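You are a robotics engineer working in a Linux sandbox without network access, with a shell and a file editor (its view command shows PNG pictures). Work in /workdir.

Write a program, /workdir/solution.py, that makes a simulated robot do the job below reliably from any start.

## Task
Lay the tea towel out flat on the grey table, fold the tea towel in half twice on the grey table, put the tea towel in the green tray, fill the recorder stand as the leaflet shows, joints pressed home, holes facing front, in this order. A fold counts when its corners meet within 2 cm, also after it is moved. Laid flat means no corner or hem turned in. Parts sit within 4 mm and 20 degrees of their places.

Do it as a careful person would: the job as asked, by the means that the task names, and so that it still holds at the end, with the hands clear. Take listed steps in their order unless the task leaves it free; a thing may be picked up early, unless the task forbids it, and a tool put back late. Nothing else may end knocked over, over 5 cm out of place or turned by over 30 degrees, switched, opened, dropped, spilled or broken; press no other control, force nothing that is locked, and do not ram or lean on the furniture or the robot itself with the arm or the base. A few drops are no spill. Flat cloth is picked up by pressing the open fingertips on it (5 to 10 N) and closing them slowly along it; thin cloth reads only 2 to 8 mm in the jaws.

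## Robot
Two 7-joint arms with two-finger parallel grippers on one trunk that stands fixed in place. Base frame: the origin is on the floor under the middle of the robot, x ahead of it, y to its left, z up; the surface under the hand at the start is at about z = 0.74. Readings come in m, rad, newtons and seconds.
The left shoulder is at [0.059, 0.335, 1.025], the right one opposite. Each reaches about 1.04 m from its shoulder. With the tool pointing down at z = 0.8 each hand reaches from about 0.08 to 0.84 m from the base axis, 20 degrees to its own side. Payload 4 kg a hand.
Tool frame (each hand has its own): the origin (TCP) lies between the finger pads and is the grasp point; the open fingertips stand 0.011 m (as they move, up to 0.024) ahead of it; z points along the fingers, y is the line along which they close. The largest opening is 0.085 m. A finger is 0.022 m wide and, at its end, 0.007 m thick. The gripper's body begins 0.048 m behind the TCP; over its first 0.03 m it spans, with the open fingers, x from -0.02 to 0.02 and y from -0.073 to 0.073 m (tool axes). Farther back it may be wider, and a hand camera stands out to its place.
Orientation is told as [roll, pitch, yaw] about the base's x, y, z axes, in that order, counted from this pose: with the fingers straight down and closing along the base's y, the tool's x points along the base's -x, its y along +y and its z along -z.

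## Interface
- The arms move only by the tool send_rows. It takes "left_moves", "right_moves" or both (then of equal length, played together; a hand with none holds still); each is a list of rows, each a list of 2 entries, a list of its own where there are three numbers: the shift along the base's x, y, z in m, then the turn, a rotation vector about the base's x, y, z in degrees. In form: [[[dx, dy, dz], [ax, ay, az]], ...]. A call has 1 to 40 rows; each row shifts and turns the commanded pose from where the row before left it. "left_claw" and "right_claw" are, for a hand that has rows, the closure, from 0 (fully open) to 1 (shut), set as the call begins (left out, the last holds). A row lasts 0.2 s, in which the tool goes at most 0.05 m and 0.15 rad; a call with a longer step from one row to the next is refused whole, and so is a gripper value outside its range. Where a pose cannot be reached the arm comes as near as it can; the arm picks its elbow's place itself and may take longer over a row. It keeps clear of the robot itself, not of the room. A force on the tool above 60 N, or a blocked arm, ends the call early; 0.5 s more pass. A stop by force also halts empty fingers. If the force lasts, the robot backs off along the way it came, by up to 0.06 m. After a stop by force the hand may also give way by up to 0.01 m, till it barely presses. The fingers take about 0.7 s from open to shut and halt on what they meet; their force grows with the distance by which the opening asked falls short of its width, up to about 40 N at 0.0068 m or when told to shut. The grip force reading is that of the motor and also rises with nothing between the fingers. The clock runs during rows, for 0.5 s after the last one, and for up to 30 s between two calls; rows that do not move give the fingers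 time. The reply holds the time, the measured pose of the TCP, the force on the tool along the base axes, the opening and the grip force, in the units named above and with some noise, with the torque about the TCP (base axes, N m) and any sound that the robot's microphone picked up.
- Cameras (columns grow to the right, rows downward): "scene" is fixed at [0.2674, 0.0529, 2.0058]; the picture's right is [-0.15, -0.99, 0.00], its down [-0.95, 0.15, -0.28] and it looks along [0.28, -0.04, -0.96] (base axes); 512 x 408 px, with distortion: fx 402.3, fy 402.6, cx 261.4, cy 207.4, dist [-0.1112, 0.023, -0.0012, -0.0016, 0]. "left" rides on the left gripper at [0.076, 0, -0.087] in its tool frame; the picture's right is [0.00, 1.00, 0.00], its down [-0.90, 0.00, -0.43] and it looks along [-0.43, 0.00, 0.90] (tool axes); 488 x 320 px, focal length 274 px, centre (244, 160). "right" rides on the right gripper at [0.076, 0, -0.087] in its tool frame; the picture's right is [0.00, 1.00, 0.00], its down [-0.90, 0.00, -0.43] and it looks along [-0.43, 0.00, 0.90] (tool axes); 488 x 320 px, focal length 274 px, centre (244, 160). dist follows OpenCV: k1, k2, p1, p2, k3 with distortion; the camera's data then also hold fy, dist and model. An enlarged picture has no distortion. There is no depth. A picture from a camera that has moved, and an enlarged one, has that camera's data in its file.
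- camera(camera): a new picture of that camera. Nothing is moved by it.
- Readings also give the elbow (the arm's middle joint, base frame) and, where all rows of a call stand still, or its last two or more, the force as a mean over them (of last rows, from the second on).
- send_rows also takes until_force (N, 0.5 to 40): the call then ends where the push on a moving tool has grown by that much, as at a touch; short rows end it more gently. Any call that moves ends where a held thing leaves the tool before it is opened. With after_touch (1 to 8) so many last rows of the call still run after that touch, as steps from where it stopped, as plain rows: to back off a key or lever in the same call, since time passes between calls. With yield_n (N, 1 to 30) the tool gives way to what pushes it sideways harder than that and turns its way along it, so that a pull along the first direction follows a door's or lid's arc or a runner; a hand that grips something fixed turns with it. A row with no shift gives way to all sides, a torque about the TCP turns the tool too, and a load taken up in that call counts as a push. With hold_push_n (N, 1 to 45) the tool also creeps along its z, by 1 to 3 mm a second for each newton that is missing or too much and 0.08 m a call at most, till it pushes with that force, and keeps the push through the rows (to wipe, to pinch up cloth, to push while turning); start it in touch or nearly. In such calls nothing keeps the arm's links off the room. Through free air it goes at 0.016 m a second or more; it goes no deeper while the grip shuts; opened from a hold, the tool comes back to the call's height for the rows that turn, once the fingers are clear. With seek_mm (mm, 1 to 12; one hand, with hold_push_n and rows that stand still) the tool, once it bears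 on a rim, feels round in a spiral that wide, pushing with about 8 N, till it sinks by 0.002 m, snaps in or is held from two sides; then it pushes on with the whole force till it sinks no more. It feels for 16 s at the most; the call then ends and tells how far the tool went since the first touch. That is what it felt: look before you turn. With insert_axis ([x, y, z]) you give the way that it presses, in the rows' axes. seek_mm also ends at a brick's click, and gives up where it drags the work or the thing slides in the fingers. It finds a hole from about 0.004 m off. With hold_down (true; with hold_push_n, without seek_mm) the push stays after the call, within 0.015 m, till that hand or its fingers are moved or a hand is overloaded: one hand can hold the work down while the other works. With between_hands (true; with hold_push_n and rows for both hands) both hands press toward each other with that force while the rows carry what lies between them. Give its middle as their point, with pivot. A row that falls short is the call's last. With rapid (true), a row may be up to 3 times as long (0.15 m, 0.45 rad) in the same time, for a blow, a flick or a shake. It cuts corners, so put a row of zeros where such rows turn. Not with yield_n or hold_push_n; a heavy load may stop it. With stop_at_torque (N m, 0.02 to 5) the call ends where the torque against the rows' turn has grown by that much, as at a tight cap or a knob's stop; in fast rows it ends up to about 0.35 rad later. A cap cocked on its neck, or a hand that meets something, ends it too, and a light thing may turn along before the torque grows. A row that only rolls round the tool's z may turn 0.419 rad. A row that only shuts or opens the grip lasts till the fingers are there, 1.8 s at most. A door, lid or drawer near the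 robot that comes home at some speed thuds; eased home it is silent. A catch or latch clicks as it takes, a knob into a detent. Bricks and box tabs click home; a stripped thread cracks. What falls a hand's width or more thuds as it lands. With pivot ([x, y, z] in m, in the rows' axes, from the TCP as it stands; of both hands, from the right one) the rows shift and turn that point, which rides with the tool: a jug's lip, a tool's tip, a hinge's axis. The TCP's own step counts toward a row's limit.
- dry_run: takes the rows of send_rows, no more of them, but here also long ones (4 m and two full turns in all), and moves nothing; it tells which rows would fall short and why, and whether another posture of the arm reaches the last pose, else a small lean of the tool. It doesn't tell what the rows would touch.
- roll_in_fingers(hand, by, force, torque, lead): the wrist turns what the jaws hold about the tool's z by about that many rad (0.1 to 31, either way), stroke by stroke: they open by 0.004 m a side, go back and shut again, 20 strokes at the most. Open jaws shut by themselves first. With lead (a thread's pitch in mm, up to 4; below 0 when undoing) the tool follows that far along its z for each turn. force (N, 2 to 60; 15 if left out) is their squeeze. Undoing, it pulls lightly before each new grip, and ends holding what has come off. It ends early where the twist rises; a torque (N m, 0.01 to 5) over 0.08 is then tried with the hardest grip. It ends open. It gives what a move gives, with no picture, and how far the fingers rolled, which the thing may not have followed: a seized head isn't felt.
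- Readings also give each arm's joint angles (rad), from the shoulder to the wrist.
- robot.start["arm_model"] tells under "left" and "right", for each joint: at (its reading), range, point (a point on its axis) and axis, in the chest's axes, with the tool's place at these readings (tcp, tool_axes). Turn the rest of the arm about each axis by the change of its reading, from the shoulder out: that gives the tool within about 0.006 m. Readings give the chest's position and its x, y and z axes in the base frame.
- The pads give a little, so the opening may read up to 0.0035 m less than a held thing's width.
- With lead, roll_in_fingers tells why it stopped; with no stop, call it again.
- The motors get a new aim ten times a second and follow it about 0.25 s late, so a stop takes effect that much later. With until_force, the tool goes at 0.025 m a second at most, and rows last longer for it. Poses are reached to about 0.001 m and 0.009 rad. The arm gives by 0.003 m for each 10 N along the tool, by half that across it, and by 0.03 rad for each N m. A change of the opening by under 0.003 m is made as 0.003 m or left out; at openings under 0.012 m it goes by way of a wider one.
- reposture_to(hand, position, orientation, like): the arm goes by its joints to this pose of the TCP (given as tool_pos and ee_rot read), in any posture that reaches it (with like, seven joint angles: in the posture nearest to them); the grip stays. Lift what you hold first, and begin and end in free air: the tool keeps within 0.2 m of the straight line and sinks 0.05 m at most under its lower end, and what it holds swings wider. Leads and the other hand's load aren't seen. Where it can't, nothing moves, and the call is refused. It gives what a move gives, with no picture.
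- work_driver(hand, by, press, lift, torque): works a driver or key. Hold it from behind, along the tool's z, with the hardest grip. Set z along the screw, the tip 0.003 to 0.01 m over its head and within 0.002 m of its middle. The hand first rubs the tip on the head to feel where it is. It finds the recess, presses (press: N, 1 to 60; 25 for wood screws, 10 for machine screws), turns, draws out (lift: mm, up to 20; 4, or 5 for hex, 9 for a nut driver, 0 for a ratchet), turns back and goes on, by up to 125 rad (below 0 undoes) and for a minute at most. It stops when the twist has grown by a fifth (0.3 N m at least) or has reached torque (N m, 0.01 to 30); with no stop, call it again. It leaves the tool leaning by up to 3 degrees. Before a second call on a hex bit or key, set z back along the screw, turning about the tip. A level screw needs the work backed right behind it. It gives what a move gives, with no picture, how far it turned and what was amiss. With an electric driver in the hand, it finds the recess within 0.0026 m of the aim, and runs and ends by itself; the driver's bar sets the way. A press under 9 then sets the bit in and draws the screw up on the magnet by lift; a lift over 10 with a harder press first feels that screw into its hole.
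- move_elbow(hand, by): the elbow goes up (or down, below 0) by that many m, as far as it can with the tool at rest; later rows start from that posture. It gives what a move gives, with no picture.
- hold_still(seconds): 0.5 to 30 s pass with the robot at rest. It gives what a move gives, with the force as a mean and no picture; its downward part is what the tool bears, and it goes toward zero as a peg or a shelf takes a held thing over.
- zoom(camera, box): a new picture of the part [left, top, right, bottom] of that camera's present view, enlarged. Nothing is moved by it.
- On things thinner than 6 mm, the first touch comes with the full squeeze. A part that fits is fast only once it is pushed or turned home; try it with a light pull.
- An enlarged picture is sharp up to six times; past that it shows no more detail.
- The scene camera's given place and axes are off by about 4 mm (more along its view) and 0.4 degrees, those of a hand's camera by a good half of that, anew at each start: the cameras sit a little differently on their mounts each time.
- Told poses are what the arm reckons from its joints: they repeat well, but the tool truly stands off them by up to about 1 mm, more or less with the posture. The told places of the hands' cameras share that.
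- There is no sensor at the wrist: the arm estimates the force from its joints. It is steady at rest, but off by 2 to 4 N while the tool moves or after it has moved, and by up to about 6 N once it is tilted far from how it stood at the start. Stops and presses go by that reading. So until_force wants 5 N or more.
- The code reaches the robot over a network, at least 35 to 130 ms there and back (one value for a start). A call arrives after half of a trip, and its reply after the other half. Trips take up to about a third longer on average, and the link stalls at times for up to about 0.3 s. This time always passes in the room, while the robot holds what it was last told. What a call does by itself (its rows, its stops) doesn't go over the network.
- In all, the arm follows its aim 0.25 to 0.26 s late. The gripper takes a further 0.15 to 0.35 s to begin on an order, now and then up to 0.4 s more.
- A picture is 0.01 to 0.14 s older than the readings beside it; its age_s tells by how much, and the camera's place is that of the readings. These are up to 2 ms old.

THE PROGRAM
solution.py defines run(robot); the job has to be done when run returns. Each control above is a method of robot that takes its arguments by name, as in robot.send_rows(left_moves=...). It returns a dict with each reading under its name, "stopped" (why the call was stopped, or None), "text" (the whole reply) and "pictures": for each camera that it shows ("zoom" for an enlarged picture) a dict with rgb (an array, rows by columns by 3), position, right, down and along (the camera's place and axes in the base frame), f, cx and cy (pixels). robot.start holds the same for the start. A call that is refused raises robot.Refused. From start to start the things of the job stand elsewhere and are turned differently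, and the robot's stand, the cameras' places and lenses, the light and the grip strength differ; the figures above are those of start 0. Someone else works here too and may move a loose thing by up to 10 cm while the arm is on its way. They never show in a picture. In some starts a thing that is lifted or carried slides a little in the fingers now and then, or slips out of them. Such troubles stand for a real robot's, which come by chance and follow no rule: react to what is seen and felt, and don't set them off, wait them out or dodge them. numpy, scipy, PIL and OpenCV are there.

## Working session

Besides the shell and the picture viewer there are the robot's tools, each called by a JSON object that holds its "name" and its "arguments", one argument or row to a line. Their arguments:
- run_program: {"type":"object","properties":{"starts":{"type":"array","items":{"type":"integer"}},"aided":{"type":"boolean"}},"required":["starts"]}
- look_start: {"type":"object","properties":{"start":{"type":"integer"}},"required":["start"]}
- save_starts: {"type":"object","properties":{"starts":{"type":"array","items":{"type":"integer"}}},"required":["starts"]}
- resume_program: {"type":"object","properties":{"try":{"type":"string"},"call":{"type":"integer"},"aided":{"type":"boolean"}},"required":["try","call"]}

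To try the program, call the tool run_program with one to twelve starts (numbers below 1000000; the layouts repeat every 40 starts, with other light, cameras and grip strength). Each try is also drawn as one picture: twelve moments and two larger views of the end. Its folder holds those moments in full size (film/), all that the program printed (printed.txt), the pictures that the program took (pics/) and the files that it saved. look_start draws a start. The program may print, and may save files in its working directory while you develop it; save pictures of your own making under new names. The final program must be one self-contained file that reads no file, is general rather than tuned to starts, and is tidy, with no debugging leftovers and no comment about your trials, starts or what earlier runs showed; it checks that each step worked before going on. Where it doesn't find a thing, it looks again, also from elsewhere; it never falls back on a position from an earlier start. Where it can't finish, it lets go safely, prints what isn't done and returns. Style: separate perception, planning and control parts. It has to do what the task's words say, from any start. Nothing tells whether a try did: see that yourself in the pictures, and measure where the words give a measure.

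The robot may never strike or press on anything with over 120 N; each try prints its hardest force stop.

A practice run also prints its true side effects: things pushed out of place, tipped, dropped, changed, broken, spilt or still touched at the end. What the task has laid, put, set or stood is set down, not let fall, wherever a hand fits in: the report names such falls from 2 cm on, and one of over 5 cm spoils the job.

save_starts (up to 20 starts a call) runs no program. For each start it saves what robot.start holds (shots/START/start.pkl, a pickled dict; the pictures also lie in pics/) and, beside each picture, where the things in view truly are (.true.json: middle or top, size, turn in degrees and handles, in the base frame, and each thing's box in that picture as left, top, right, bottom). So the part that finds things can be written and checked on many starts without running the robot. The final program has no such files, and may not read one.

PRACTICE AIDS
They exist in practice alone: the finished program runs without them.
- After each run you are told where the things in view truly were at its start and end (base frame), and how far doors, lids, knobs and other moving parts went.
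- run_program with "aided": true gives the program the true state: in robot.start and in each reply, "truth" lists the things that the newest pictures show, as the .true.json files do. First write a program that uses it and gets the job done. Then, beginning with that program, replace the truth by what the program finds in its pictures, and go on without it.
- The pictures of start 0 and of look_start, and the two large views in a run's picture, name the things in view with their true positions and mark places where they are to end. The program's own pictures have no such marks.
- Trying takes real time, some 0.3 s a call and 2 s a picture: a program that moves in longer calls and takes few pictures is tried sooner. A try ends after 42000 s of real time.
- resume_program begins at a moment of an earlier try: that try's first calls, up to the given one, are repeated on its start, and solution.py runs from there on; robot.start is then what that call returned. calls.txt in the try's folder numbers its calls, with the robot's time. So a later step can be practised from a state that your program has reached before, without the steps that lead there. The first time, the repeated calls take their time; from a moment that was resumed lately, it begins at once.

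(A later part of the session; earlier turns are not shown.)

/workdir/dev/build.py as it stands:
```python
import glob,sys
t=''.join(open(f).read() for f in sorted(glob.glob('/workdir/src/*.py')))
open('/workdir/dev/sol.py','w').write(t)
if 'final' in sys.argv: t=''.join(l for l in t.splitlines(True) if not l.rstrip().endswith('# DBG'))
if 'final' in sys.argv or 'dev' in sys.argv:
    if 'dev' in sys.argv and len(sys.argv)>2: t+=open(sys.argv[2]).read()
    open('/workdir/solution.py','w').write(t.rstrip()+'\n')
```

```bash
cd /workdir && cat src/60_cloth.py
```

```text
FINGERTIP = 0.022
TOUCH_Z = TABLE_Z + 0.029
PINCH_OPENING = 0.052
CORNER_INSET = 0.045
HEM_INSET = 0.035
CREASE_INSET = {'left': 0.022, 'right': 0.013}
CREASE_OPENING = 0.044
RIDGE = 0.014
SCOOP_OPENING = 0.072
SCOOP_LEAN = 45
NIP_OPENING = 0.036
DRAG_OPENING = 0.066
TIP_INSET = 0.018
HEM_MARGIN = 0.028
OFF_EDGE = 0.022
ELBOW_ROOM = 0.25
TOUCHING = TOUCH_Z - TABLE_Z - FINGERTIP


@dataclass(eq=False)
class Stack:
    """The folded towel: how far it may jut out over the table's edge, and how deep its corners are gripped there."""
    size: np.ndarray
    layers: int
    overhang: float
    depth: float


HALF, QUARTER = Stack(HALF_SIZE, 2, 0.021, 0.018), Stack(QUARTER_SIZE, 4, 0.026, 0.022)


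def towel_lane(scene):
    """The frame, on the table's front edge, of a strip beside the stand and the leaflet that takes the open towel."""
    table = scene.table
    things = ((scene.stand, STAND_SIZE), (scene.leaflet, LEAFLET_SIZE + 0.02), (scene.board, BOARD_SIZE + 0.08))
    free_from = max(table.local(frame.corners(size))[:, 1].max() for frame, size in things)
    for margin in (0.07, 0.055, 0.04):
        lane = Frame(table.world([-TABLE_SIZE[0] / 2, free_from + margin + TOWEL_SIZE[1] / 2]), table.angle)
        if length(lane.world(TOWEL_SIZE * [1, -0.42]) - SHOULDER['right'][:2]) < 0.77:
            break
    return lane


def tray_berth(table):
    """Where the tray waits, at the table's left end, while the towel needs the room."""
    x, y = (TABLE_SIZE - TRAY_SIZE - [0.07, 0.03]) / 2
    return Frame(table.world([np.clip(0.73 - table.world([0, y])[0], -x, x), y]), table.angle)


def tray_slide(frames):
    """Poses of the left hand on the tray's left rim, all with one lean, for the tray in each of the frames."""
    for lean in sorted(range(-30, 45, 2), key=abs):
        poses = [Pose(at_height(frame.world([0, TRAY_SIZE[1] / 2 - 0.0015]), TRAY_RIM_Z + 0.007), frame.angle + 180,
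                      lean * heading(frame.angle)) for frame in frames]
        if all(in_reach('left', pose) and in_reach('left', pose.backed(0.05)) for pose in poses):
            return poses
    raise Trouble('the tray is out of reach')


def arm_balls(hand, pose, opening):
    """Balls that fill the forearm and the hand, save the fingertips."""
    wrist, balls = pose.backed(WRIST_TO_TCP).p, hand_balls(opening)
    forearm = [[*(wrist - far * forearm_to(wrist - SHOULDER[hand])), 0.046] for far in np.arange(0, FOREARM, 0.04)]
    return np.concatenate([placed(balls[balls[:, 2] < -0.01], pose), forearm])


def room_for(hand, pose, opening, obstacles):
    """The clearance of the arm in the pose and on the way down to it."""
    balls = arm_balls(hand, pose, opening)
    return clearance(np.concatenate([balls, balls - 0.07 * np.r_[pose.axes[:, 2], 0]]), obstacles)


def room_between(leg, opening):
    left, right = (arm_balls(hand, leg[hand], opening) for hand in HANDS)
    return float((np.linalg.norm(left[:, None, :3] - right[:, :3], axis=2) - left[:, 3:] - right[:, 3]).min())


def beside(left, right):
    """The left hand's pose, moved aside as far as the right arm needs to come and go."""
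    return left.shifted([0, max(0, ELBOW_ROOM - (left.p[1] - right.p[1]))])


def pinch_pose(hand, place, yaw, obstacles=(), near_lean=0):
    """A pose with both fingertips on the table, either side of the place; None if there is none."""
    for more in sorted(range(-44, 45, 2), key=abs):
        pose = Pose(at_height(place, TOUCH_Z), yaw, (near_lean + more) * heading(yaw))
        if in_reach(hand, pose) and room_for(hand, pose, PINCH_OPENING, obstacles) > 0.008:
            return pose
    return None


def tip_pose(hand, point, yaw, obstacles=(), ways=(0,), near_lean=0):
    """A pose with the shut fingertips at the point, leaned no more than need be; None if there is none."""
    outward = bearing(np.asarray(point) - SHOULDER[hand])
    for lean, way in itertools.product(sorted(range(-50, 71, 2), key=abs), ways):
        pose = Pose(point, yaw, lean * heading(outward + way) + near_lean * heading(yaw)).backed(FINGERTIP)
        if in_reach(hand, pose) and (not obstacles or room_for(hand, pose, 0, obstacles) > 0.015):
            return pose
    return None


def hem_line(lane):
    """How far along the lane a hem may lie for the hands to stand nearly upright on its corners."""
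    return next((x for x in np.arange(0.38, 0.28, -0.01) if length(lane.world([x, -0.12]) - SHOULDER['right'][:2]) < 0.73), 0.28)


@dataclass(eq=False)
class Grip:
    """A pinch at the towel's edge: the pose, the way into the cloth, and that way, the yaw and the lean in the lane."""
    pose: Pose
    inward: float
    laid_inward: float
    laid_yaw: float
    lean: float

    @property
    def place(self):
        """Where the fingertips meet."""
        return self.pose.backed(-FINGERTIP).p[:2] + PINCH_OPENING / 2 * heading(self.inward)


def edge_grip(hand, corner, laid_inward, laid_yaw, obstacles):
    inset, lean = (HEM_INSET, 20) if corner.sharp is None else (CORNER_INSET, 0)
    pose = pinch_pose(hand, corner.tip + inset * heading(corner.inward), laid_yaw + wrap(corner.inward - laid_inward), obstacles, lean)
    return pose and Grip(pose, corner.inward, laid_inward, laid_yaw, lean)


@dataclass(eq=False)
class Hem:
    """Two tips of the towel, by the hand that takes each; `facing` is 1 for a far hem and -1 for a near one."""
    corners: dict
    facing: int
    merit: float
    whole: bool

    @property
    def span(self):
        return length(self.corners['left'].tip - self.corners['right'].tip)

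    @property
    def surer(self):
        """The hand whose tip is more likely a true corner."""
        return max(HANDS, key=lambda hand: self.corners[hand].sharp - 0.1 * SIDE[hand])

    @property
    def frame(self):
        """The middle between the tips, facing away from the robot."""
        left, right = (self.corners[hand].tip for hand in HANDS)
        return Frame((left + right) / 2, wrap(bearing(left - right) - 90))

    def is_pleated(self):
        return self.span < 0.275 and sum(corner.sharp for corner in self.corners.values()) > 1.1

    def place_on(self, lane):
        """How far along the lane it lies, and how far askew."""
        return lane.local(self.frame.origin)[0], wrap(self.frame.angle - lane.angle)

    def ends_open(self, towel, lane):
        """Whether it is the end of a towel that lies more or less open along the lane."""
        return towel.openness > 0.5 and abs(self.place_on(lane)[1]) < 30

    def lies_ready(self, towel, lane):
        return self.ends_open(towel, lane) and self.place_on(lane)[0] < hem_line(lane) + 0.07

    def diagonal(self, hand):
        """The way into the cloth from a corner of the straight hem, in its frame."""
        return -SIDE[hand] * (90 + 45 * self.facing)

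    def home(self, lane):
        """Its frame when the towel lies open on the lane."""
        return Frame(lane.world([HEM_MARGIN + TOWEL_SIZE[0] * (self.facing > 0), 0]), lane.angle)

    def has_room(self, goal):
        """Whether drawing the hem to the goal takes it away from the rest of the towel."""
        if self.whole:
            return self.facing * goal.local(self.frame.origin)[0] < 0.06
        x, y = goal.local(self.corners[self.surer].tip)
        return self.facing * x < 0.04 and SIDE[self.surer] * y + self.facing * x < 0.02

    def making_room(self, goal, centre, turn):
        """Where the towel's centre has to go, as it is turned, for the hem to have room."""
        point, place = (self.frame.origin, [0, 0]) if self.whole else (self.corners[self.surer].tip, [-0.05 * self.facing, 0])
        return goal.world(place) - Frame(np.zeros(2), turn).world(point - centre)

    def grips(self, towel, obstacles):
        """Pinches along the corners' diagonals, or on the hem short of a corner that is hidden; None if there is no room."""
        grips = {}
        for hand, corner in self.corners.items():
            if self.whole or hand == self.surer:
                grips[hand] = edge_grip(hand, corner, self.diagonal(hand), 180 - 45 * self.facing * SIDE[hand], obstacles)
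            else:
                place = towel.along_hem(self.corners[self.surer], -SIDE[hand] * self.facing)
                grips[hand] = edge_grip(hand, place, 90 + 90 * self.facing, 180 + 90 * SIDE[hand], obstacles)
        if None in grips.values():
            return None
        shut = {hand: grip.pose.shifted(PINCH_OPENING / 2 * heading(grip.inward)) for hand, grip in grips.items()}
        return grips if room_between(shut, 0) > 0.003 else None

    def straightening(self, goal, obstacles):
        """Legs for fingertips that press on the sure corners and draw the hem straight at the goal; None if there are none."""
        start, ways = self.frame, {}
        for hand in HANDS if self.whole else [self.surer]:
            corner, inward = self.corners[hand], self.diagonal(hand)
            inset, turn = TIP_INSET + min(corner.height, 0.02) / 2, np.clip(wrap(start.angle + inward - corner.inward), -50, 50)
            ways[hand] = np.linspace((*start.local(corner.tip + inset * heading(corner.inward)), 180 - turn),
                                     (*([0, SIDE[hand] * TOWEL_SIZE[1] / 2] + inset * heading(inward)), 180), 5)
        legs = []
        for i, (*place, angle) in enumerate(np.linspace((*start.origin, start.angle), (*goal.origin, goal.angle), 5)):
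            legs.append({hand: tip_pose(hand, at_height(Frame(np.array(place), angle).world(way[i, :2]), TABLE_Z + TOUCHING),
                                        angle + way[i, 2], obstacles, (0, -30, 30)) for hand, way in ways.items()})
        return None if any(None in leg.values() or (self.whole and room_between(leg, 0) < 0.03) for leg in legs) else legs

    def stroking(self, hand, obstacles):
        """Legs for an upright fingertip that strokes its end of the hem outward while the other holds it; None if there are none."""
        def pose(own, out):
            place = self.frame.world([-0.013 * self.facing, SIDE[own] * out])
            return tip_pose(own, at_height(place, TABLE_Z + TOUCHING), self.frame.angle + 180 + 90 * SIDE[own], obstacles, (0, -30, 30))

        held = np.clip(self.span / 2 - 0.022, 0.056, 0.08)
        legs = [{OTHER[hand]: pose(OTHER[hand], held), hand: pose(hand, 0.056)}, {hand: pose(hand, TOWEL_SIZE[1] - self.span / 2)}]
        return legs if all(own and length(own.lean) < 13 for leg in legs for own in leg.values()) else None


def short_hems(towel, lane):
    """The likeliest far hem and near hem on the table, by the way they face."""
    hems = []
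    for first, last, merit, whole in towel.hems:
        hem = Hem({'left': last, 'right': first}, 1, merit + 2 * whole, whole)
        if abs(wrap(hem.frame.angle - lane.angle - 15)) > 90:
            hem = replace(hem, corners={'left': first, 'right': last}, facing=-1)
        if lane.local([first.tip, last.tip])[:, 0].max() > 0.008:
            hems.append(replace(hem, merit=hem.merit - (abs(wrap(hem.frame.angle - lane.angle - 25)) > 80)))
    return {hem.facing: hem for hem in sorted(hems, key=lambda hem: hem.merit)}


def any_corner(towel, obstacles):
    """A grip on the most corner-like tip that a hand can pinch, by that hand."""
    corners = sorted(towel.corners().values(), key=lambda corner: -corner.sharp)
    for corner, hand, laid_yaw in itertools.product(corners, HANDS, (90, 270)):
        grip = edge_grip(hand, corner, 180, laid_yaw, obstacles)
        if grip:
            return {hand: grip}
    raise Trouble('no corner of the towel can be reached')


def ironing(sheet, corner, obstacles):
    """Legs for fingertips that go out along a corner's diagonal, just clear of the cloth; None if there are none."""
    hand, tip = HANDS[corner // 2], sheet.corners[corner]
    inward = bearing(unit(sheet.corners[[corner - 1, corner - 3]] - tip).sum(0))
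    poses = [tip_pose(hand, at_height(tip + inset * heading(inward), TABLE_Z + TOUCHING), 180 + wrap(inward + 90, 90), obstacles,
                      (0, -30, 30)) for inset in (0.06, 0.004)]
    return None if None in poses else [{hand: pose.shifted(UP * (0.001 + 0.011 * heading(length(pose.lean))[1]))} for pose in poses]


def squaring(sheet, obstacles):
    """Legs for two fingertips that stretch the shorter diagonal, farther than it springs back; None if there are none."""
    left, right = sheet.corners[[1, 3] if sheet.skew > 0 else [0, 2]]
    along, legs = unit(left - right), []
    for inset in (0.045, 0.045 - 0.35 * (abs(sheet.skew) + 0.011)):
        legs.append({hand: tip_pose(hand, at_height(corner - SIDE[hand] * inset * along, TABLE_Z + TOUCHING), 180, obstacles,
                                    (0, -30, 30)) for hand, corner in zip(HANDS, (left, right))})
    return None if any(None in leg.values() for leg in legs) else legs


def dragging(start, goal, turn, obstacles):
    """Legs for one open hand that presses on cloth, slides it to the goal and turns it; None if there are none."""
    options = []
    for hand, yaw in itertools.product(HANDS, range(60, 301, 30)):
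        way = np.linspace((*start, yaw - turn / 2), (*goal, yaw + turn / 2), 5)
        poses = [pinch_pose(hand, row[:2], row[2], obstacles) for row in way]
        if None not in poses:
            effort = max(length(pose.lean) for pose in poses) + abs(yaw - 180) / 30 + 5 * (hand == 'right')
            options.append((effort, [{hand: pose} for pose in poses]))
    return min(options, key=lambda option: option[0])[1] if options else None


def holding(frame, height, grips, obstacles):
    """Poses on a frame's y axis, tipped about it no more than need be; `grips` holds each hand's y, yaw and lean along y."""
    for pitch in sorted(range(-36, 37, 3), key=abs) if height > TOUCHING else [0]:
        leg = {}
        for hand, (y, yaw, lean) in grips.items():
            pose = Pose(at_height(frame.world([0, y]), TABLE_Z + FINGERTIP + height), frame.angle + yaw, lean * frame.axes[1])
            leg[hand] = Pose.of(pose.p, turned(at_height(frame.axes[1], 0.0), pitch) @ pose.axes, pose.yaw)
        if all(in_reach(*item) for item in leg.items()) and (len(leg) == 1 or room_between(leg, DRAG_OPENING) > 0.02) \
                and all(room_for(*item, DRAG_OPENING, obstacles) > 0.012 for item in leg.items()):
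            return leg
    return None


def folding(sheet, lane, obstacles):
    """Legs that take up the ends of the middle line, let the halves hang, and draw them onto the lane over the table's edge."""
    crease, hang = sheet.frame, HALF_SIZE[0] - RIDGE
    inward = -0.07 * crease.axes[0] * (crease.origin[0] > 0.5)
    across = np.linspace((*(crease.origin + inward), crease.angle), (*lane.world([-OFF_EDGE, 0]), lane.angle), 5)
    end = max(hang + 0.04, 0.49 - lane.origin[0])
    way = [(-OFF_EDGE, 0.014), (end - 0.01, 0.012), (end, 0.03)]
    stations = [(crease, TOUCHING), (crease, 0.05), *((Frame(row[:2], row[2]), hang + 0.025) for row in across),
                *((Frame(lane.world([x, 0]), lane.angle), height) for x, height in way)]
    for right_lean, left_lean, left_yaw in itertools.product((0, 8, 16), (0, -8, 8), (270, 90)):
        legs = []
        for frame, height in stations:
            left, right = (sheet.size[1] / 2 - CREASE_INSET[hand] - 0.002 * (height > TOUCHING) for hand in HANDS)
            legs.append(holding(frame, height, {'left': (left, left_yaw, left_lean), 'right': (-right, 270, right_lean)}, obstacles))
        if None not in legs:
            return legs
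    raise Trouble('the middle of the towel is out of reach')


def side_pose(hand, frame, point, roll=0, lean=SCOOP_LEAN, opening=0):
    """A hand that leans in from its own side of a frame, with its lower fingertip at a point: x, y and height.

    It leans farther than asked where its wrist would come too near the shoulder.
    """
    for more in range(16):
        pose = Pose(at_height(frame.world(point[:2]), TABLE_Z + point[2]), frame.angle + 180 + SIDE[hand] * roll,
                    -SIDE[hand] * (lean + more) * frame.axes[1])
        pose = pose.shifted(pose.axes @ [0, SIDE[hand] * opening / 2, -finger_reach(opening)])
        if wrist_span(hand, pose) > 0.285:
            break
    return pose


def ledge(table, from_y):
    """The first place, going left along the table's front edge, at which the left hand can get under a corner that juts out."""
    for y in np.linspace(from_y, 0.32, 16):
        frame = Frame(table.world([-TABLE_SIZE[0] / 2, y]), table.angle)
        if length(side_pose('left', frame, (-QUARTER.overhang, -0.015, 0)).lean) < SCOOP_LEAN + 3.5:
            break
    return frame


def at_ledge(edge, stack):
    """The middle of a folded towel whose near left corner juts out at the ledge."""
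    return edge.world(stack.size[::-1] * [0.5, -0.5] - [stack.overhang, 0])


def scooping(edge, depth):
    """Poses that lift an overhanging corner on the lower finger, and poses by opening that shut the upper finger on it."""
    under, low = -0.002 - 0.66 * depth, -0.028
    way = [(-0.02, y, height) for y, height in ((0.018, 0.05), (0.018, low), (under, low), (under, 0.009), (-depth, 0.009))]
    held = (-0.008, -depth, 0.009)
    return ([side_pose('left', edge, point, opening=SCOOP_OPENING) for point in way + [held]],
            {opening: side_pose('left', edge, held, opening=opening) for opening in (0.054, 0.037, 0.022, 0.01, 0)})


def turning(half, goal, holder, obstacles):
    """Legs that slide the halved towel round, the left hand pressing on it and the right one, at `holder`, gripping its crease."""
    legs = []
    for *origin, angle in np.linspace((*half.origin, half.angle), (*goal.origin, goal.angle), 7):
        frame = Frame(np.array(origin), angle)
        right = Pose.of(at_height(frame.world(half.local(holder.p)), holder.p[2]), turned(UP, angle - half.angle) @ holder.axes)
        legs.append({'left': pinch_pose('left', frame.world([0, 0.105]), angle + 270, obstacles), 'right': right})
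    if any(leg['left'] is None for leg in legs):
        raise Trouble('the halved towel cannot be turned')
    return legs


def flipping(edge, tips, ends):
    """Legs that turn the near end of the towel over onto the far one; the fingertips go from `tips` to the x in `ends`."""
    way = [(0.07, 0.035, 40, 5), (0.28, 0.083, 75, 18), (0.54, 0.126, 100, 26), (0.8, 0.098, 130, 32), (0.95, 0.052, 158, 37),
           (1, 0.018, 176, 40)]
    return [{hand: side_pose(hand, edge, (x + part * (ends[hand] - x), y - 0.002 * part - SIDE[hand] * (0.001 + 0.008 * heading(roll)[1]), height),
                             roll, SCOOP_LEAN if hand == 'left' else lean) for hand, (x, y) in tips.items()}
            for part, height, roll, lean in way]


def pitched(hand, pose, axis):
    """The pose, tipped about a level axis through its fingertips no more than the arm needs."""
    for pitch in range(0, 70, 2):
        option = Pose.of(pose.backed(-FINGERTIP).p, turned(at_height(axis, 0.0), -pitch) @ pose.axes, pose.yaw).backed(FINGERTIP)
        if wrist_span(hand, option) < 0.7:
            return option
    raise Trouble('the tray is out of reach')


def nipping(edge, corner):
    """The right hand's pose astride the overhanging end of the second crease."""
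    x, y = edge.local(corner) + [0.026, 0.016]
    return Pose(at_height(edge.world([max(x, 0.002) - NIP_OPENING / 2, y]), TOUCH_Z + 0.005), edge.angle + 90)


def stowing(edge, tips, shift):
    """Legs that lift the folded towel by its hems, held at `tips`, till it hangs, and lay it down again `shift` away."""
    way = [(0, 0.02, 0.05, 25), (0, 0.09, 0.14, 60), (0, 0.16, 0.19, 80), (0, 0.18, 0.245, 80), (1, 0.2, 0.245, 80),
           (1, 0.205, 0.195, 80), (1, 0.15, 0.165, 70), (1, 0.03, 0.06, 30), (1, 0, 0.025, 0)]
    legs = []
    for part, ahead, height, roll in way:
        left, right = (tips[hand] + part * shift + [ahead, 0] for hand in HANDS)
        behind = (right[0] - left[0]) * heading(-roll)
        poses = {'left': side_pose('left', edge, (*left, height), roll, 33),
                 'right': Pose(at_height(edge.world([left[0] + behind[0], right[1] + 0.004]), TABLE_Z + height + behind[1]),
                               edge.angle + 90).backed(FINGERTIP)}
        legs.append({hand: pitched(hand, pose, edge.axes[1]) for hand, pose in poses.items()})
    return legs


def laying(grips, facing, lane):
    """Legs that lift the grips until the towel hangs free, and lay it along the lane the way that the hem faces.

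    Where a part of the hem hangs loose beyond a grip, the hands drift the other way, so that it trails.
    """
    places = [grip.place for grip in grips.values()]
    width = length(places[0] - places[-1])
    drift = sum(SIDE[hand] * (width / 2 - 0.1) for hand, grip in grips.items() if grip.lean)

    def pose(hand, lean, x, height):
        place = lane.world([x, SIDE[hand] * width / 2 + drift * max(1 - height / 0.13, -1)])
        yaw = lane.angle + grips[hand].laid_yaw
        return tip_pose(hand, at_height(place, TABLE_Z + height), yaw, near_lean=lean) if height else pinch_pose(hand, place, yaw, (), lean)

    if facing > 0:
        x = hem_line(lane) - 0.05
        way = [(x - 0.06, 0.22), (x - 0.12, 0.4), (-OFF_EDGE, 0.4), *np.linspace((-OFF_EDGE, 0.27), (x - 0.08, 0.05), 4), (x, 0)]
    else:
        way = [(0.16, 0.22), (0.3, 0.4), (0.52, 0.38), *np.linspace((0.45, 0.31), (0.18, 0.05), 4), (0.11, 0)]
    for apart in (0, 4, 8, 12, 18):
        leans = {hand: grip.lean - apart * SIDE[hand] * np.sign(heading(grip.laid_yaw)[1]) for hand, grip in grips.items()}
        legs = [{hand: pose(hand, lean, *station) for hand, lean in leans.items()} for station in way]
        if all(None not in leg.values() and (len(leg) == 1 or room_between(leg, 0) > 0) for leg in legs):
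            return legs
    raise Trouble('the towel cannot be carried there')
```

```bash
cd /workdir && cat src/30_towel.py src/70_arms.py src/99_run.py; cat dev/b.sh dev/x3.py dev/tq.py
```

```text
TOWEL_SIZE = np.array([0.39, 0.292])
HALF_SIZE = TOWEL_SIZE * [0.5, 1]
QUARTER_SIZE = TOWEL_SIZE[::-1] / 2
STRIPES = 7
OUTER_STRIPES = (0.024, 0.033)
STRIPE_WIDTH = 0.011
CLOTH_Z = TABLE_Z + 0.002


@dataclass(eq=False)
class Corner:
    """A tip of the towel's outline; `sharp` tells how like a flat corner it is, and is None for a place on a straight hem."""
    tip: np.ndarray
    inward: float
    sharp: float = None
    height: float = 0.0


@dataclass(eq=False)
class Sheet:
    """Four straight sides fitted to the towel's outline; `fault` is how far the outline strays from them."""
    corners: np.ndarray
    fault: float

    @property
    def middles(self):
        """The middles of the far, left, near and right side."""
        return (self.corners + np.roll(self.corners, 1, 0)) / 2

    @property
    def frame(self):
        """The middle, with its y axis through the middles of the left and right side."""
        _, left, _, right = self.middles
        return Frame((left + right) / 2, bearing(left - right) - 90)

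    @property
    def size(self):
        far, left, near, right = self.middles
        return np.array([length(far - near), length(left - right)])

    @property
    def sides(self):
        return np.linalg.norm(self.corners - np.roll(self.corners, 1, 0), axis=1)

    @property
    def skew(self):
        """How much longer the diagonal from the far left corner is than the other one."""
        return length(self.corners[0] - self.corners[2]) - length(self.corners[1] - self.corners[3])

    def unbent(self, depth):
        """The sheet with its near side, which droops, where it would be if it were level."""
        far, near = self.corners[[0, 3]], self.corners[[1, 2]]
        return replace(self, corners=np.array([far[0], *(far + depth * unit(near - far)), far[1]]))

    def measures(self, size, less, more):
        """Whether it is a clean oblong whose sides fall short of a size, or exceed it, by no more than given."""
        over = np.sort(self.sides) - np.sort(np.tile(size, 2))
        return -less < over.min() and over.max() < more and self.fault < 0.8 * less


class Towel:
    """The towel as a picture from above shows it; a second picture gives the heights of its tips."""

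    def __init__(self, pictures, frame, aside=None, z=CLOTH_Z, step=0.001):
        self.above, self.aside = pictures[0], aside
        self.grid = Grid(frame, (0.7, 0.7), step)
        self.yellow = mosaic(pictures, self.grid, 'yellow', z)
        cloth = cv2.morphologyEx((self.yellow > 0.5).astype(np.uint8), cv2.MORPH_OPEN, self.grid.disc(0.003))
        joined = cv2.morphologyEx(cloth, cv2.MORPH_CLOSE, self.grid.disc(0.024))
        labels, count = ndimage.label(joined)
        sizes = ndimage.sum(joined, labels, range(count + 1))
        self.mask = ndimage.binary_fill_holes((labels == np.argmax(sizes)) & (joined > 0))
        self.area = self.mask.sum() * step ** 2
        self.openness = self.area / TOWEL_SIZE.prod()
        if self.area > 0.005:
            self.yellow *= cv2.dilate(self.mask.astype(np.uint8), self.grid.disc(0.007))
            line = max(cv2.findContours(self.mask.astype(np.uint8), cv2.RETR_EXTERNAL, cv2.CHAIN_APPROX_NONE)[0], key=len)
            self.outline = self.grid.world(line[:, 0, ::-1])
            self.centre = self.grid.world(ndimage.center_of_mass(self.mask))

    def sheet(self):
        frame = self.grid.frame
        frame = Frame(self.centre, frame.angle + wrap(cv2.minAreaRect(self.outline.astype(np.float32))[2] - frame.angle, 45))
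        points, lines = frame.local(self.outline), []
        scaled = points / np.abs(points).max(0)
        for angle in range(0, 360, 90):
            out, along = heading(angle), heading(angle + 90)
            side = points[scaled @ out > 1.1 * np.abs(scaled @ along)]
            slope, offset = np.polyfit(side @ along, side @ out, 1) if len(side) > 5 else (0, 0)
            lines.append([*(out - slope * along), -offset])
        crossings = np.cross(lines, np.roll(lines, -1, 0))
        corners = frame.world(crossings[:, :2] / crossings[:, 2:])
        rim = np.concatenate([np.linspace(a, b, 200) for a, b in zip(corners, np.roll(corners, 1, 0))])
        apart = np.linalg.norm(rim[:, None] - self.outline, axis=2)
        return Sheet(corners, float(max(apart.min(0).max(), apart.min(1).max())))

    def bluntness(self):
        """How far the cloth falls short of each corner of its sheet."""
        return np.linalg.norm(self.sheet().corners[:, None] - self.outline, axis=2).min(1)

    def is_open(self):
        return self.openness > 0.94 and self.sheet().measures(TOWEL_SIZE, 0.04, 0.02)

    def is_flat(self):
        return self.openness > 0.96 and self.sheet().measures(TOWEL_SIZE, 0.012, 0.012)

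    def corner_match(self, frame, turn, stripe):
        """How like a flat corner the cloth looks, with its first stripe that far from the side; 1 at best.

        The frame points inward from the tip; `turn` is 1 where a short hem ends, going anticlockwise, and -1 where it begins.
        """
        steps = np.arange(-0.011, 0.044, 0.002)
        along, across = np.meshgrid(steps, steps, indexing='ij')
        inside = (along > 0) & (across > 0)
        off_stripe = np.abs(across - stripe) - STRIPE_WIDTH / 2
        yellow = self.grid.read(self.yellow, Frame(frame.origin, frame.angle - 45 * turn).world(np.stack([along, turn * across], -1)))
        near_tip = along + across < 0.024
        faults = [1 - yellow[inside & (off_stripe > 0.001)].mean(), 1 - yellow[inside & near_tip].mean(),
                  yellow[inside & (off_stripe < -0.001)].mean(), yellow[across < 0].mean(), yellow[along < 0].mean()]
        return 1 - float(np.dot(faults, [1, 0.5, 0.5, 1, 1]))

    def raised(self, place):
        """The point on the line of sight through a place at which both pictures show the same cloth."""
        if self.aside is None:
            return at_height(place, CLOTH_Z)
        patch = at_height(Grid(Frame(place, 0), (0.024, 0.024), 0.001).points, CLOTH_Z)
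        first, pixels = self.above.sample(self.above.like('yellow'), patch)[0], self.above.pixels(patch)

        def misfit(z):
            second, seen = self.aside.sample(self.aside.like('yellow'), self.above.on_plane(pixels, z))
            return np.abs(first - second).mean() if seen.all() else 1.0

        return self.above.on_plane(self.above.pixels(at_height(place, CLOTH_Z)), min(np.arange(0, 0.05, 0.002) + TABLE_Z, key=misfit))

    def corner(self, tip, inward, turn):
        fits = []
        for stripe, more in itertools.product(OUTER_STRIPES, (-12, 12)):
            frame = polished(Frame(tip, inward + more), lambda f: self.corner_match(f, turn, stripe), 0.003, 6)[0]
            fits.append((frame if length(frame.origin - tip) < 0.012 else Frame(tip, inward), turn, stripe))
        fit = max(fits, key=lambda fit: self.corner_match(*fit))
        point, inward = self.raised(fit[0].world([0.005, 0])), fit[0].angle
        return Corner(point[:2] - 0.005 * heading(inward), inward, self.corner_match(*fit), point[2] - TABLE_Z)

    def tips(self):
        """The outline's pointed places, as their number in it and their inward direction."""
        line, span = self.outline, int(0.014 / self.grid.step)
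        back, ahead = unit(np.roll(line, span, 0) - line), unit(np.roll(line, -span, 0) - line)
        bend = np.degrees(np.arctan2(ahead[:, 0] * back[:, 1] - ahead[:, 1] * back[:, 0], -(back * ahead).sum(1)))
        bend = ndimage.gaussian_filter1d(bend, 2, mode='wrap')
        peaks = np.flatnonzero((bend == ndimage.maximum_filter1d(bend, 2 * span, mode='wrap')) & (bend > 30))
        return [(i, bearing(ahead[i] - back[i]) + 90) for i in peaks]

    def stripe_ends(self):
        """1 at each place of the outline where a stripe runs out, and below 0 where one runs along it."""
        along = unit(np.roll(self.outline, -6, 0) - np.roll(self.outline, 6, 0))
        white = self.grid.read(self.yellow, self.outline + 0.004 * along[:, ::-1] * [-1, 1]) < 0.5
        marks = np.zeros(len(white))
        for run, in ndimage.find_objects(ndimage.label(white)[0]):
            size = (run.stop - run.start) * self.grid.step
            marks[(run.start + run.stop) // 2] = float(size > 0.003) if size < 0.022 else -size / 0.04
        return marks

    def corners(self):
        """Each tip taken as either end of a short hem, by its number in the outline and that end."""
        return {(i, turn): self.corner(self.outline[i], inward, turn) for i, inward in self.tips() for turn in (-1, 1)}

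    def hems(self):
        """Pairs of tips, anticlockwise, with how like the ends of a short hem they are and whether all of it shows."""
        corners, marks, pairs = self.corners(), self.stripe_ends(), []
        for i, j in itertools.permutations({i for i, _ in corners}, 2):
            first, last = corners[i, -1], corners[j, 1]
            between = np.arange(i, i + (j - i) % len(marks)) % len(marks)
            way, chord = cv2.arcLength(self.outline[between][::5].astype(np.float32), False), length(first.tip - last.tip)
            if 0.105 < chord < 0.32:
                stripes = marks[between].sum()
                merit = first.sharp + last.sharp - 0.2 * abs(stripes - STRIPES) - 10 * max(0, way - 0.31, 0.15 - chord)
                whole = way > 0.25 and merit > (0.65 if stripes > STRIPES - 0.5 and way < 0.307 else 1.28)
                pairs.append((first, last, merit, whole))
        return pairs

    def along_hem(self, corner, turn):
        """A place on the short hem that leads from a corner, well before the outline bends away from it."""
        start = np.argmin(np.linalg.norm(self.outline - corner.tip, axis=1))
        points = self.outline[(start - turn * np.arange(8, 300, 8)) % len(self.outline)]
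        chords = np.linalg.norm(points[1:] - points[0], axis=1)
        straight = np.cumsum(np.linalg.norm(np.diff(points, axis=0), axis=1)) < chords + 0.008
        i = min(np.argmax(chords > np.clip(chords[straight].max() - 0.05, 0.16, 0.22)) + 1, len(points) - 2)
        return Corner(points[i], bearing(points[i + 1] - points[i - 4]) - 90 * turn)


# ============================================================================
# Control
# ============================================================================

STILL = [[0, 0, 0], [0, 0, 0]]


class Arms:
    """Moves the hands through poses and takes their pictures."""

    def __init__(self, robot):
        self.robot, self.now = robot, robot.start
        self.mount = {hand: np.zeros(6) for hand in HANDS}
        self.grey = {hand: None for hand in HANDS}
        self.samples = {hand: [] for hand in HANDS}
        self.chains = {hand: Chain(robot.start['arm_model'][hand], robot.start['chest position']) for hand in HANDS}
        self.walls = room_blocks(Frame(np.array([1.0, 0.12]), 0))
        self.heard = ''
        self.calls = 0  # DBG

    def call(self, control, **arguments):
        try:
            return control(**arguments)
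        except self.robot.Refused as refusal:
            raise Trouble(f'the robot refused: {refusal}') from refusal

    def pose(self, hand):
        axes = Rotation.from_euler('xyz', self.now[hand + '_ee_rot']).as_matrix() @ DOWN_AXES
        pose = Pose.of(self.now[hand + '_tool_pos'], axes)
        roll = np.degrees(self.now[hand + '_joint angles'][6])
        return Pose.of(pose.p, axes, middle_yaw(hand, pose) - SIDE[hand] * roll)

    def gap(self, hand):
        return self.now[hand + '_finger_gap']

    def force(self, hand):
        return np.array(self.now[hand + '_ft_force'])

    def rows(self, legs, step):
        """Rows that take the hands together through legs, each a dict of poses by hand."""
        at = {hand: self.pose(hand) for hand in legs[0]}
        rows = {hand: [] for hand in at}
        for leg in legs:
            count = int(max(max(length(leg[h].p - at[h].p) / step, at[h].turn_to(leg[h]) / 8) for h in at)) + 1
            for hand in at:
                way = [at[hand].toward(leg[hand], t) for t in np.linspace(0, 1, count + 1)]
                rows[hand] += [[(b.p - a.p).tolist(), Rotation.from_matrix(b.axes @ a.axes.T).as_rotvec(degrees=True).tolist()]
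                               for a, b in zip(way, way[1:])]
            at = leg
        return rows

    def send(self, rows, opening=None, **options):
        for first in range(0, len(next(iter(rows.values()))), 40):
            moves = {hand + '_moves': own[first:first + 40] for hand, own in rows.items()}
            claws = {hand + '_claw': float(np.clip(1 - opening / WIDEST, 0, 1)) for hand in rows if opening is not None}
            self.now = self.call(self.robot.send_rows, **moves, **claws, **options)
            self.heard += str(self.now.get('heard') or '')
            self.calls += 1; self.truth = {**getattr(self, 'truth', {}), **{t['name']: t for t in self.now.get('truth') or []}}  # DBG
            log(f"   #{self.calls} t{self.now['time_s']:.0f}", *[f"{h[0]}{self.pose(h)} F{self.now[h + '_ft_force']} g{self.gap(h)} e{np.round(self.now[h + '_elbow'], 2).tolist()}" for h in rows], *options.values(), self.now.get('heard', ''), (self.now['stopped'] or '').split(':')[-1][:50], *[l for l in self.now['text'].splitlines() if 'leant' in l or 'first touch' in l])  # DBG
            if getattr(self, 'watch', 0): log('      C', *[(np.array(t['own_corners']) * 1000 - [0, 0, 740]).round().astype(int).tolist() + [t['top_z']] for t in self.now.get('truth') or [] if t['name'] == 'tea towel'])  # DBG
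            if self.now['stopped']:
                break
        return self.now['stopped']

    def move(self, *legs, step=0.045, rest=0, **options):
        """Moves through the legs; returns why the move was stopped, if it was."""
        return self.send({hand: rows + [STILL] * rest for hand, rows in self.rows(legs, step).items()}, **options)

    def arrived(self, leg, within=0.006):
        return all(length(self.pose(hand).p - pose.p) < within and self.pose(hand).turn_to(pose) < 600 * within
                   for hand, pose in leg.items())

    def go(self, *legs, step=0.045, **options):
        """A move through free air that has to arrive; an elbow that swings aside is raised on the way."""
        rows, raised = self.rows(legs, step), False
        while any(rows.values()):
            safe = {hand: self.chains[hand].safe_rows(self.now[hand + '_joint angles'], own, self.walls)
                    for hand, own in rows.items()}
            hand = min(safe, key=safe.get)
            count = max(safe[hand], raised)
            if count and self.send({hand: own[:count] for hand, own in rows.items()}, **options):
                raise Trouble(self.now['stopped'])
            rows = {hand: own[count:] for hand, own in rows.items()}
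            if rows[hand]:
                self.raise_elbow(hand)
                raised = True
        if not self.arrived(legs[-1]):
            if not self.arrived(legs[-1], 0.03) or self.move(legs[-1], step=step) or not self.arrived(legs[-1]):
                log('SHORT', legs[-1], [l for l in self.now['text'].splitlines() if 'short' in l])  # DBG
                raise Trouble('a hand did not get where it was sent')

    def raise_elbow(self, hand):
        pose = dict(position=self.now[hand + '_tool_pos'], orientation=self.now[hand + '_ee_rot'])
        with contextlib.suppress(Trouble):
            for angles in self.chains[hand].untwisting(self.now[hand + '_joint angles']):
                self.calls += 1; t0 = self.now['time_s']; q0 = self.now[hand + '_joint angles']  # DBG
                self.now = self.call(self.robot.reposture_to, hand=hand, like=angles.tolist(), **pose)
                log('   elbow', hand, q0[2], angles[2], np.abs(angles - self.now[hand + '_joint angles']).max(), 'dev', length(self.chains[hand].joints((angles + q0) / 2)[0][7] - self.chains[hand].joints(angles)[0][7]), self.now['time_s'] - t0)  # DBG

    def stay(self, hands, rows=1, **options):
        return self.send({hand: [STILL] * rows for hand in hands}, **options)

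    def tune(self, hand, pictures):
        """Learns from these pictures and earlier ones how a camera sits and how it shows grey."""
        self.samples[hand] = self.samples[hand][:5] + pictures
        self.mount[hand] = mount_error(self.samples[hand])
        self.grey[hand] = table_grey(self.samples[hand][:5])

    def tuned(self, hand, data):
        return Picture(data, self.mount[hand], self.grey[hand])

    def picture(self, hand):
        reply = self.call(self.robot.camera, camera=hand)
        self.keep(hand, reply)  # DBG
        return self.tuned(hand, reply['pictures'][hand])

    def close_up(self, hand, target, size):
        """An enlarged picture that shows at least `size` about the target."""
        seen = (self.pose(hand).local(target) - CAMERA_IN_TOOL) @ turned([0, -1, 0], CAMERA_TILT)
        half = PICTURE_SIZE / 2 * np.clip(FOCAL * size / seen[2] / PICTURE_SIZE[1], 1 / 6, 1)
        middle = np.clip(PICTURE_SIZE / 2 + FOCAL * np.array([seen[1], -seen[0]]) / seen[2], half, PICTURE_SIZE - half)
        reply = self.call(self.robot.zoom, camera=hand, box=[round(value) for value in (*(middle - half), *(middle + half))])
        self.keep(hand, reply)  # DBG
        return self.tuned(hand, reply['pictures']['zoom'])

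    def keep(self, hand, reply):  # DBG
        self.calls += 1; self.truth = {**getattr(self, 'truth', {}), **{t['name']: t for t in reply.get('truth') or []}}  # DBG
        KEEP.append(dict(next(iter(reply['pictures'].values())), hand=hand, call=self.calls, truth=self.truth, mount=self.mount.get(hand), grey=self.grey.get(hand), poses={h: (self.pose(h).p, self.pose(h).yaw, self.pose(h).lean, self.gap(h)) for h in HANDS}))  # DBG



def park(arms, scene):
    """Takes the empty hands up and away from the work."""
    worker = Worker(arms, scene)
    for hand in HANDS:
        with contextlib.suppress(Trouble):
            worker.travel(hand, REST[hand])


def run(robot):
    arms, undone = Arms(robot), []
    try:
        scene = survey(arms)
        pickle.dump((arms.mount, arms.grey, [(f.origin, f.angle) for f in (scene.table, scene.tray, scene.leaflet, scene.stand, scene.board)]), open('state.pkl', 'wb')); arms.watch = 1  # DBG
        for job in (TowelJob, RecorderJob):
            undone += job(arms, scene).run()
            park(arms, scene)
            log('NOTE', undone, 'CALLS', arms.calls); arms.watch = 0  # DBG
    except Trouble as trouble:
        undone.append(f'the job was not begun ({trouble})')
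    except Exception: import traceback; log(traceback.format_exc())  # DBG
    finally: pickle.dump(KEEP, open('views.pkl', 'wb'))  # DBG
    for line in undone:
        print('Not done:', line)
#!/bin/bash
cd /workdir; cat dev/xr.py dev/$1.py > /tmp/x.py; python dev/build.py dev /tmp/x.py; python -m py_compile solution.py


def run(robot):
    try:
        arms=Arms(robot); scene=survey(arms)
        pickle.dump((arms.mount,arms.grey,[(f.origin,f.angle) for f in (scene.table,scene.tray,scene.leaflet,scene.stand,scene.board)]),open('state.pkl','wb'))
        job=TowelJob(arms,scene); log('lane',job.lane); TowelJob.fold_into_tray.__defaults__=(1,)
        arms.watch=1; log('NOTE',job.run())
    except Exception:
        import traceback; log(traceback.format_exc())
    finally: pickle.dump(KEEP,open('views.pkl','wb'))
"""one line per towel run: tq.py PREFIX"""
import sys,glob,re
for d in sorted(sum((glob.glob(f'/workdir/runs/{p}*') for p in sys.argv[1:]),[])):
    L=open(d+'/log.txt').read().splitlines(); o=[];n=''; last=''
    for i,l in enumerate(L):
        s=l.strip()
        if s.startswith('#'): n=s.split()[0]
        elif s.startswith('SEE'):
            A=float(s.split()[2])/.1139; last='%d'%round(100*A)
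            if A>.96 and not any(x.startswith('HEM') for x in L[i+1:i+8]): o.append('FLAT%s(%s)'%(n,L[i+1].split()[2] if L[i+1].startswith('TRUE') else ''))
            if .2<A<.29 and L[i+1:] and L[i+1].startswith('TRUE') and any('FLAT' in x for x in o): o.append('Q%d'%max(eval(L[i+1][L[i+1].index('['):])))
        elif s.startswith('HEM ->'): a=s.split(); o.append(last+('F' if a[2]=='1' else 'N')+a[3][:4])
        elif s.startswith(('TROUBLE','SHORT')) or 'Error' in s or 'Trouble:' in s: o.append(n+' '+s[:90])
    k=int(d.split('start')[1]); print(k,'L%d'%(k%40),*o,'end',n)
```

```bash
cd /workdir && python dev/build.py dev && python -m py_compile solution.py && wc -l solution.py && nproc
```

```text
2716 solution.py
2
```

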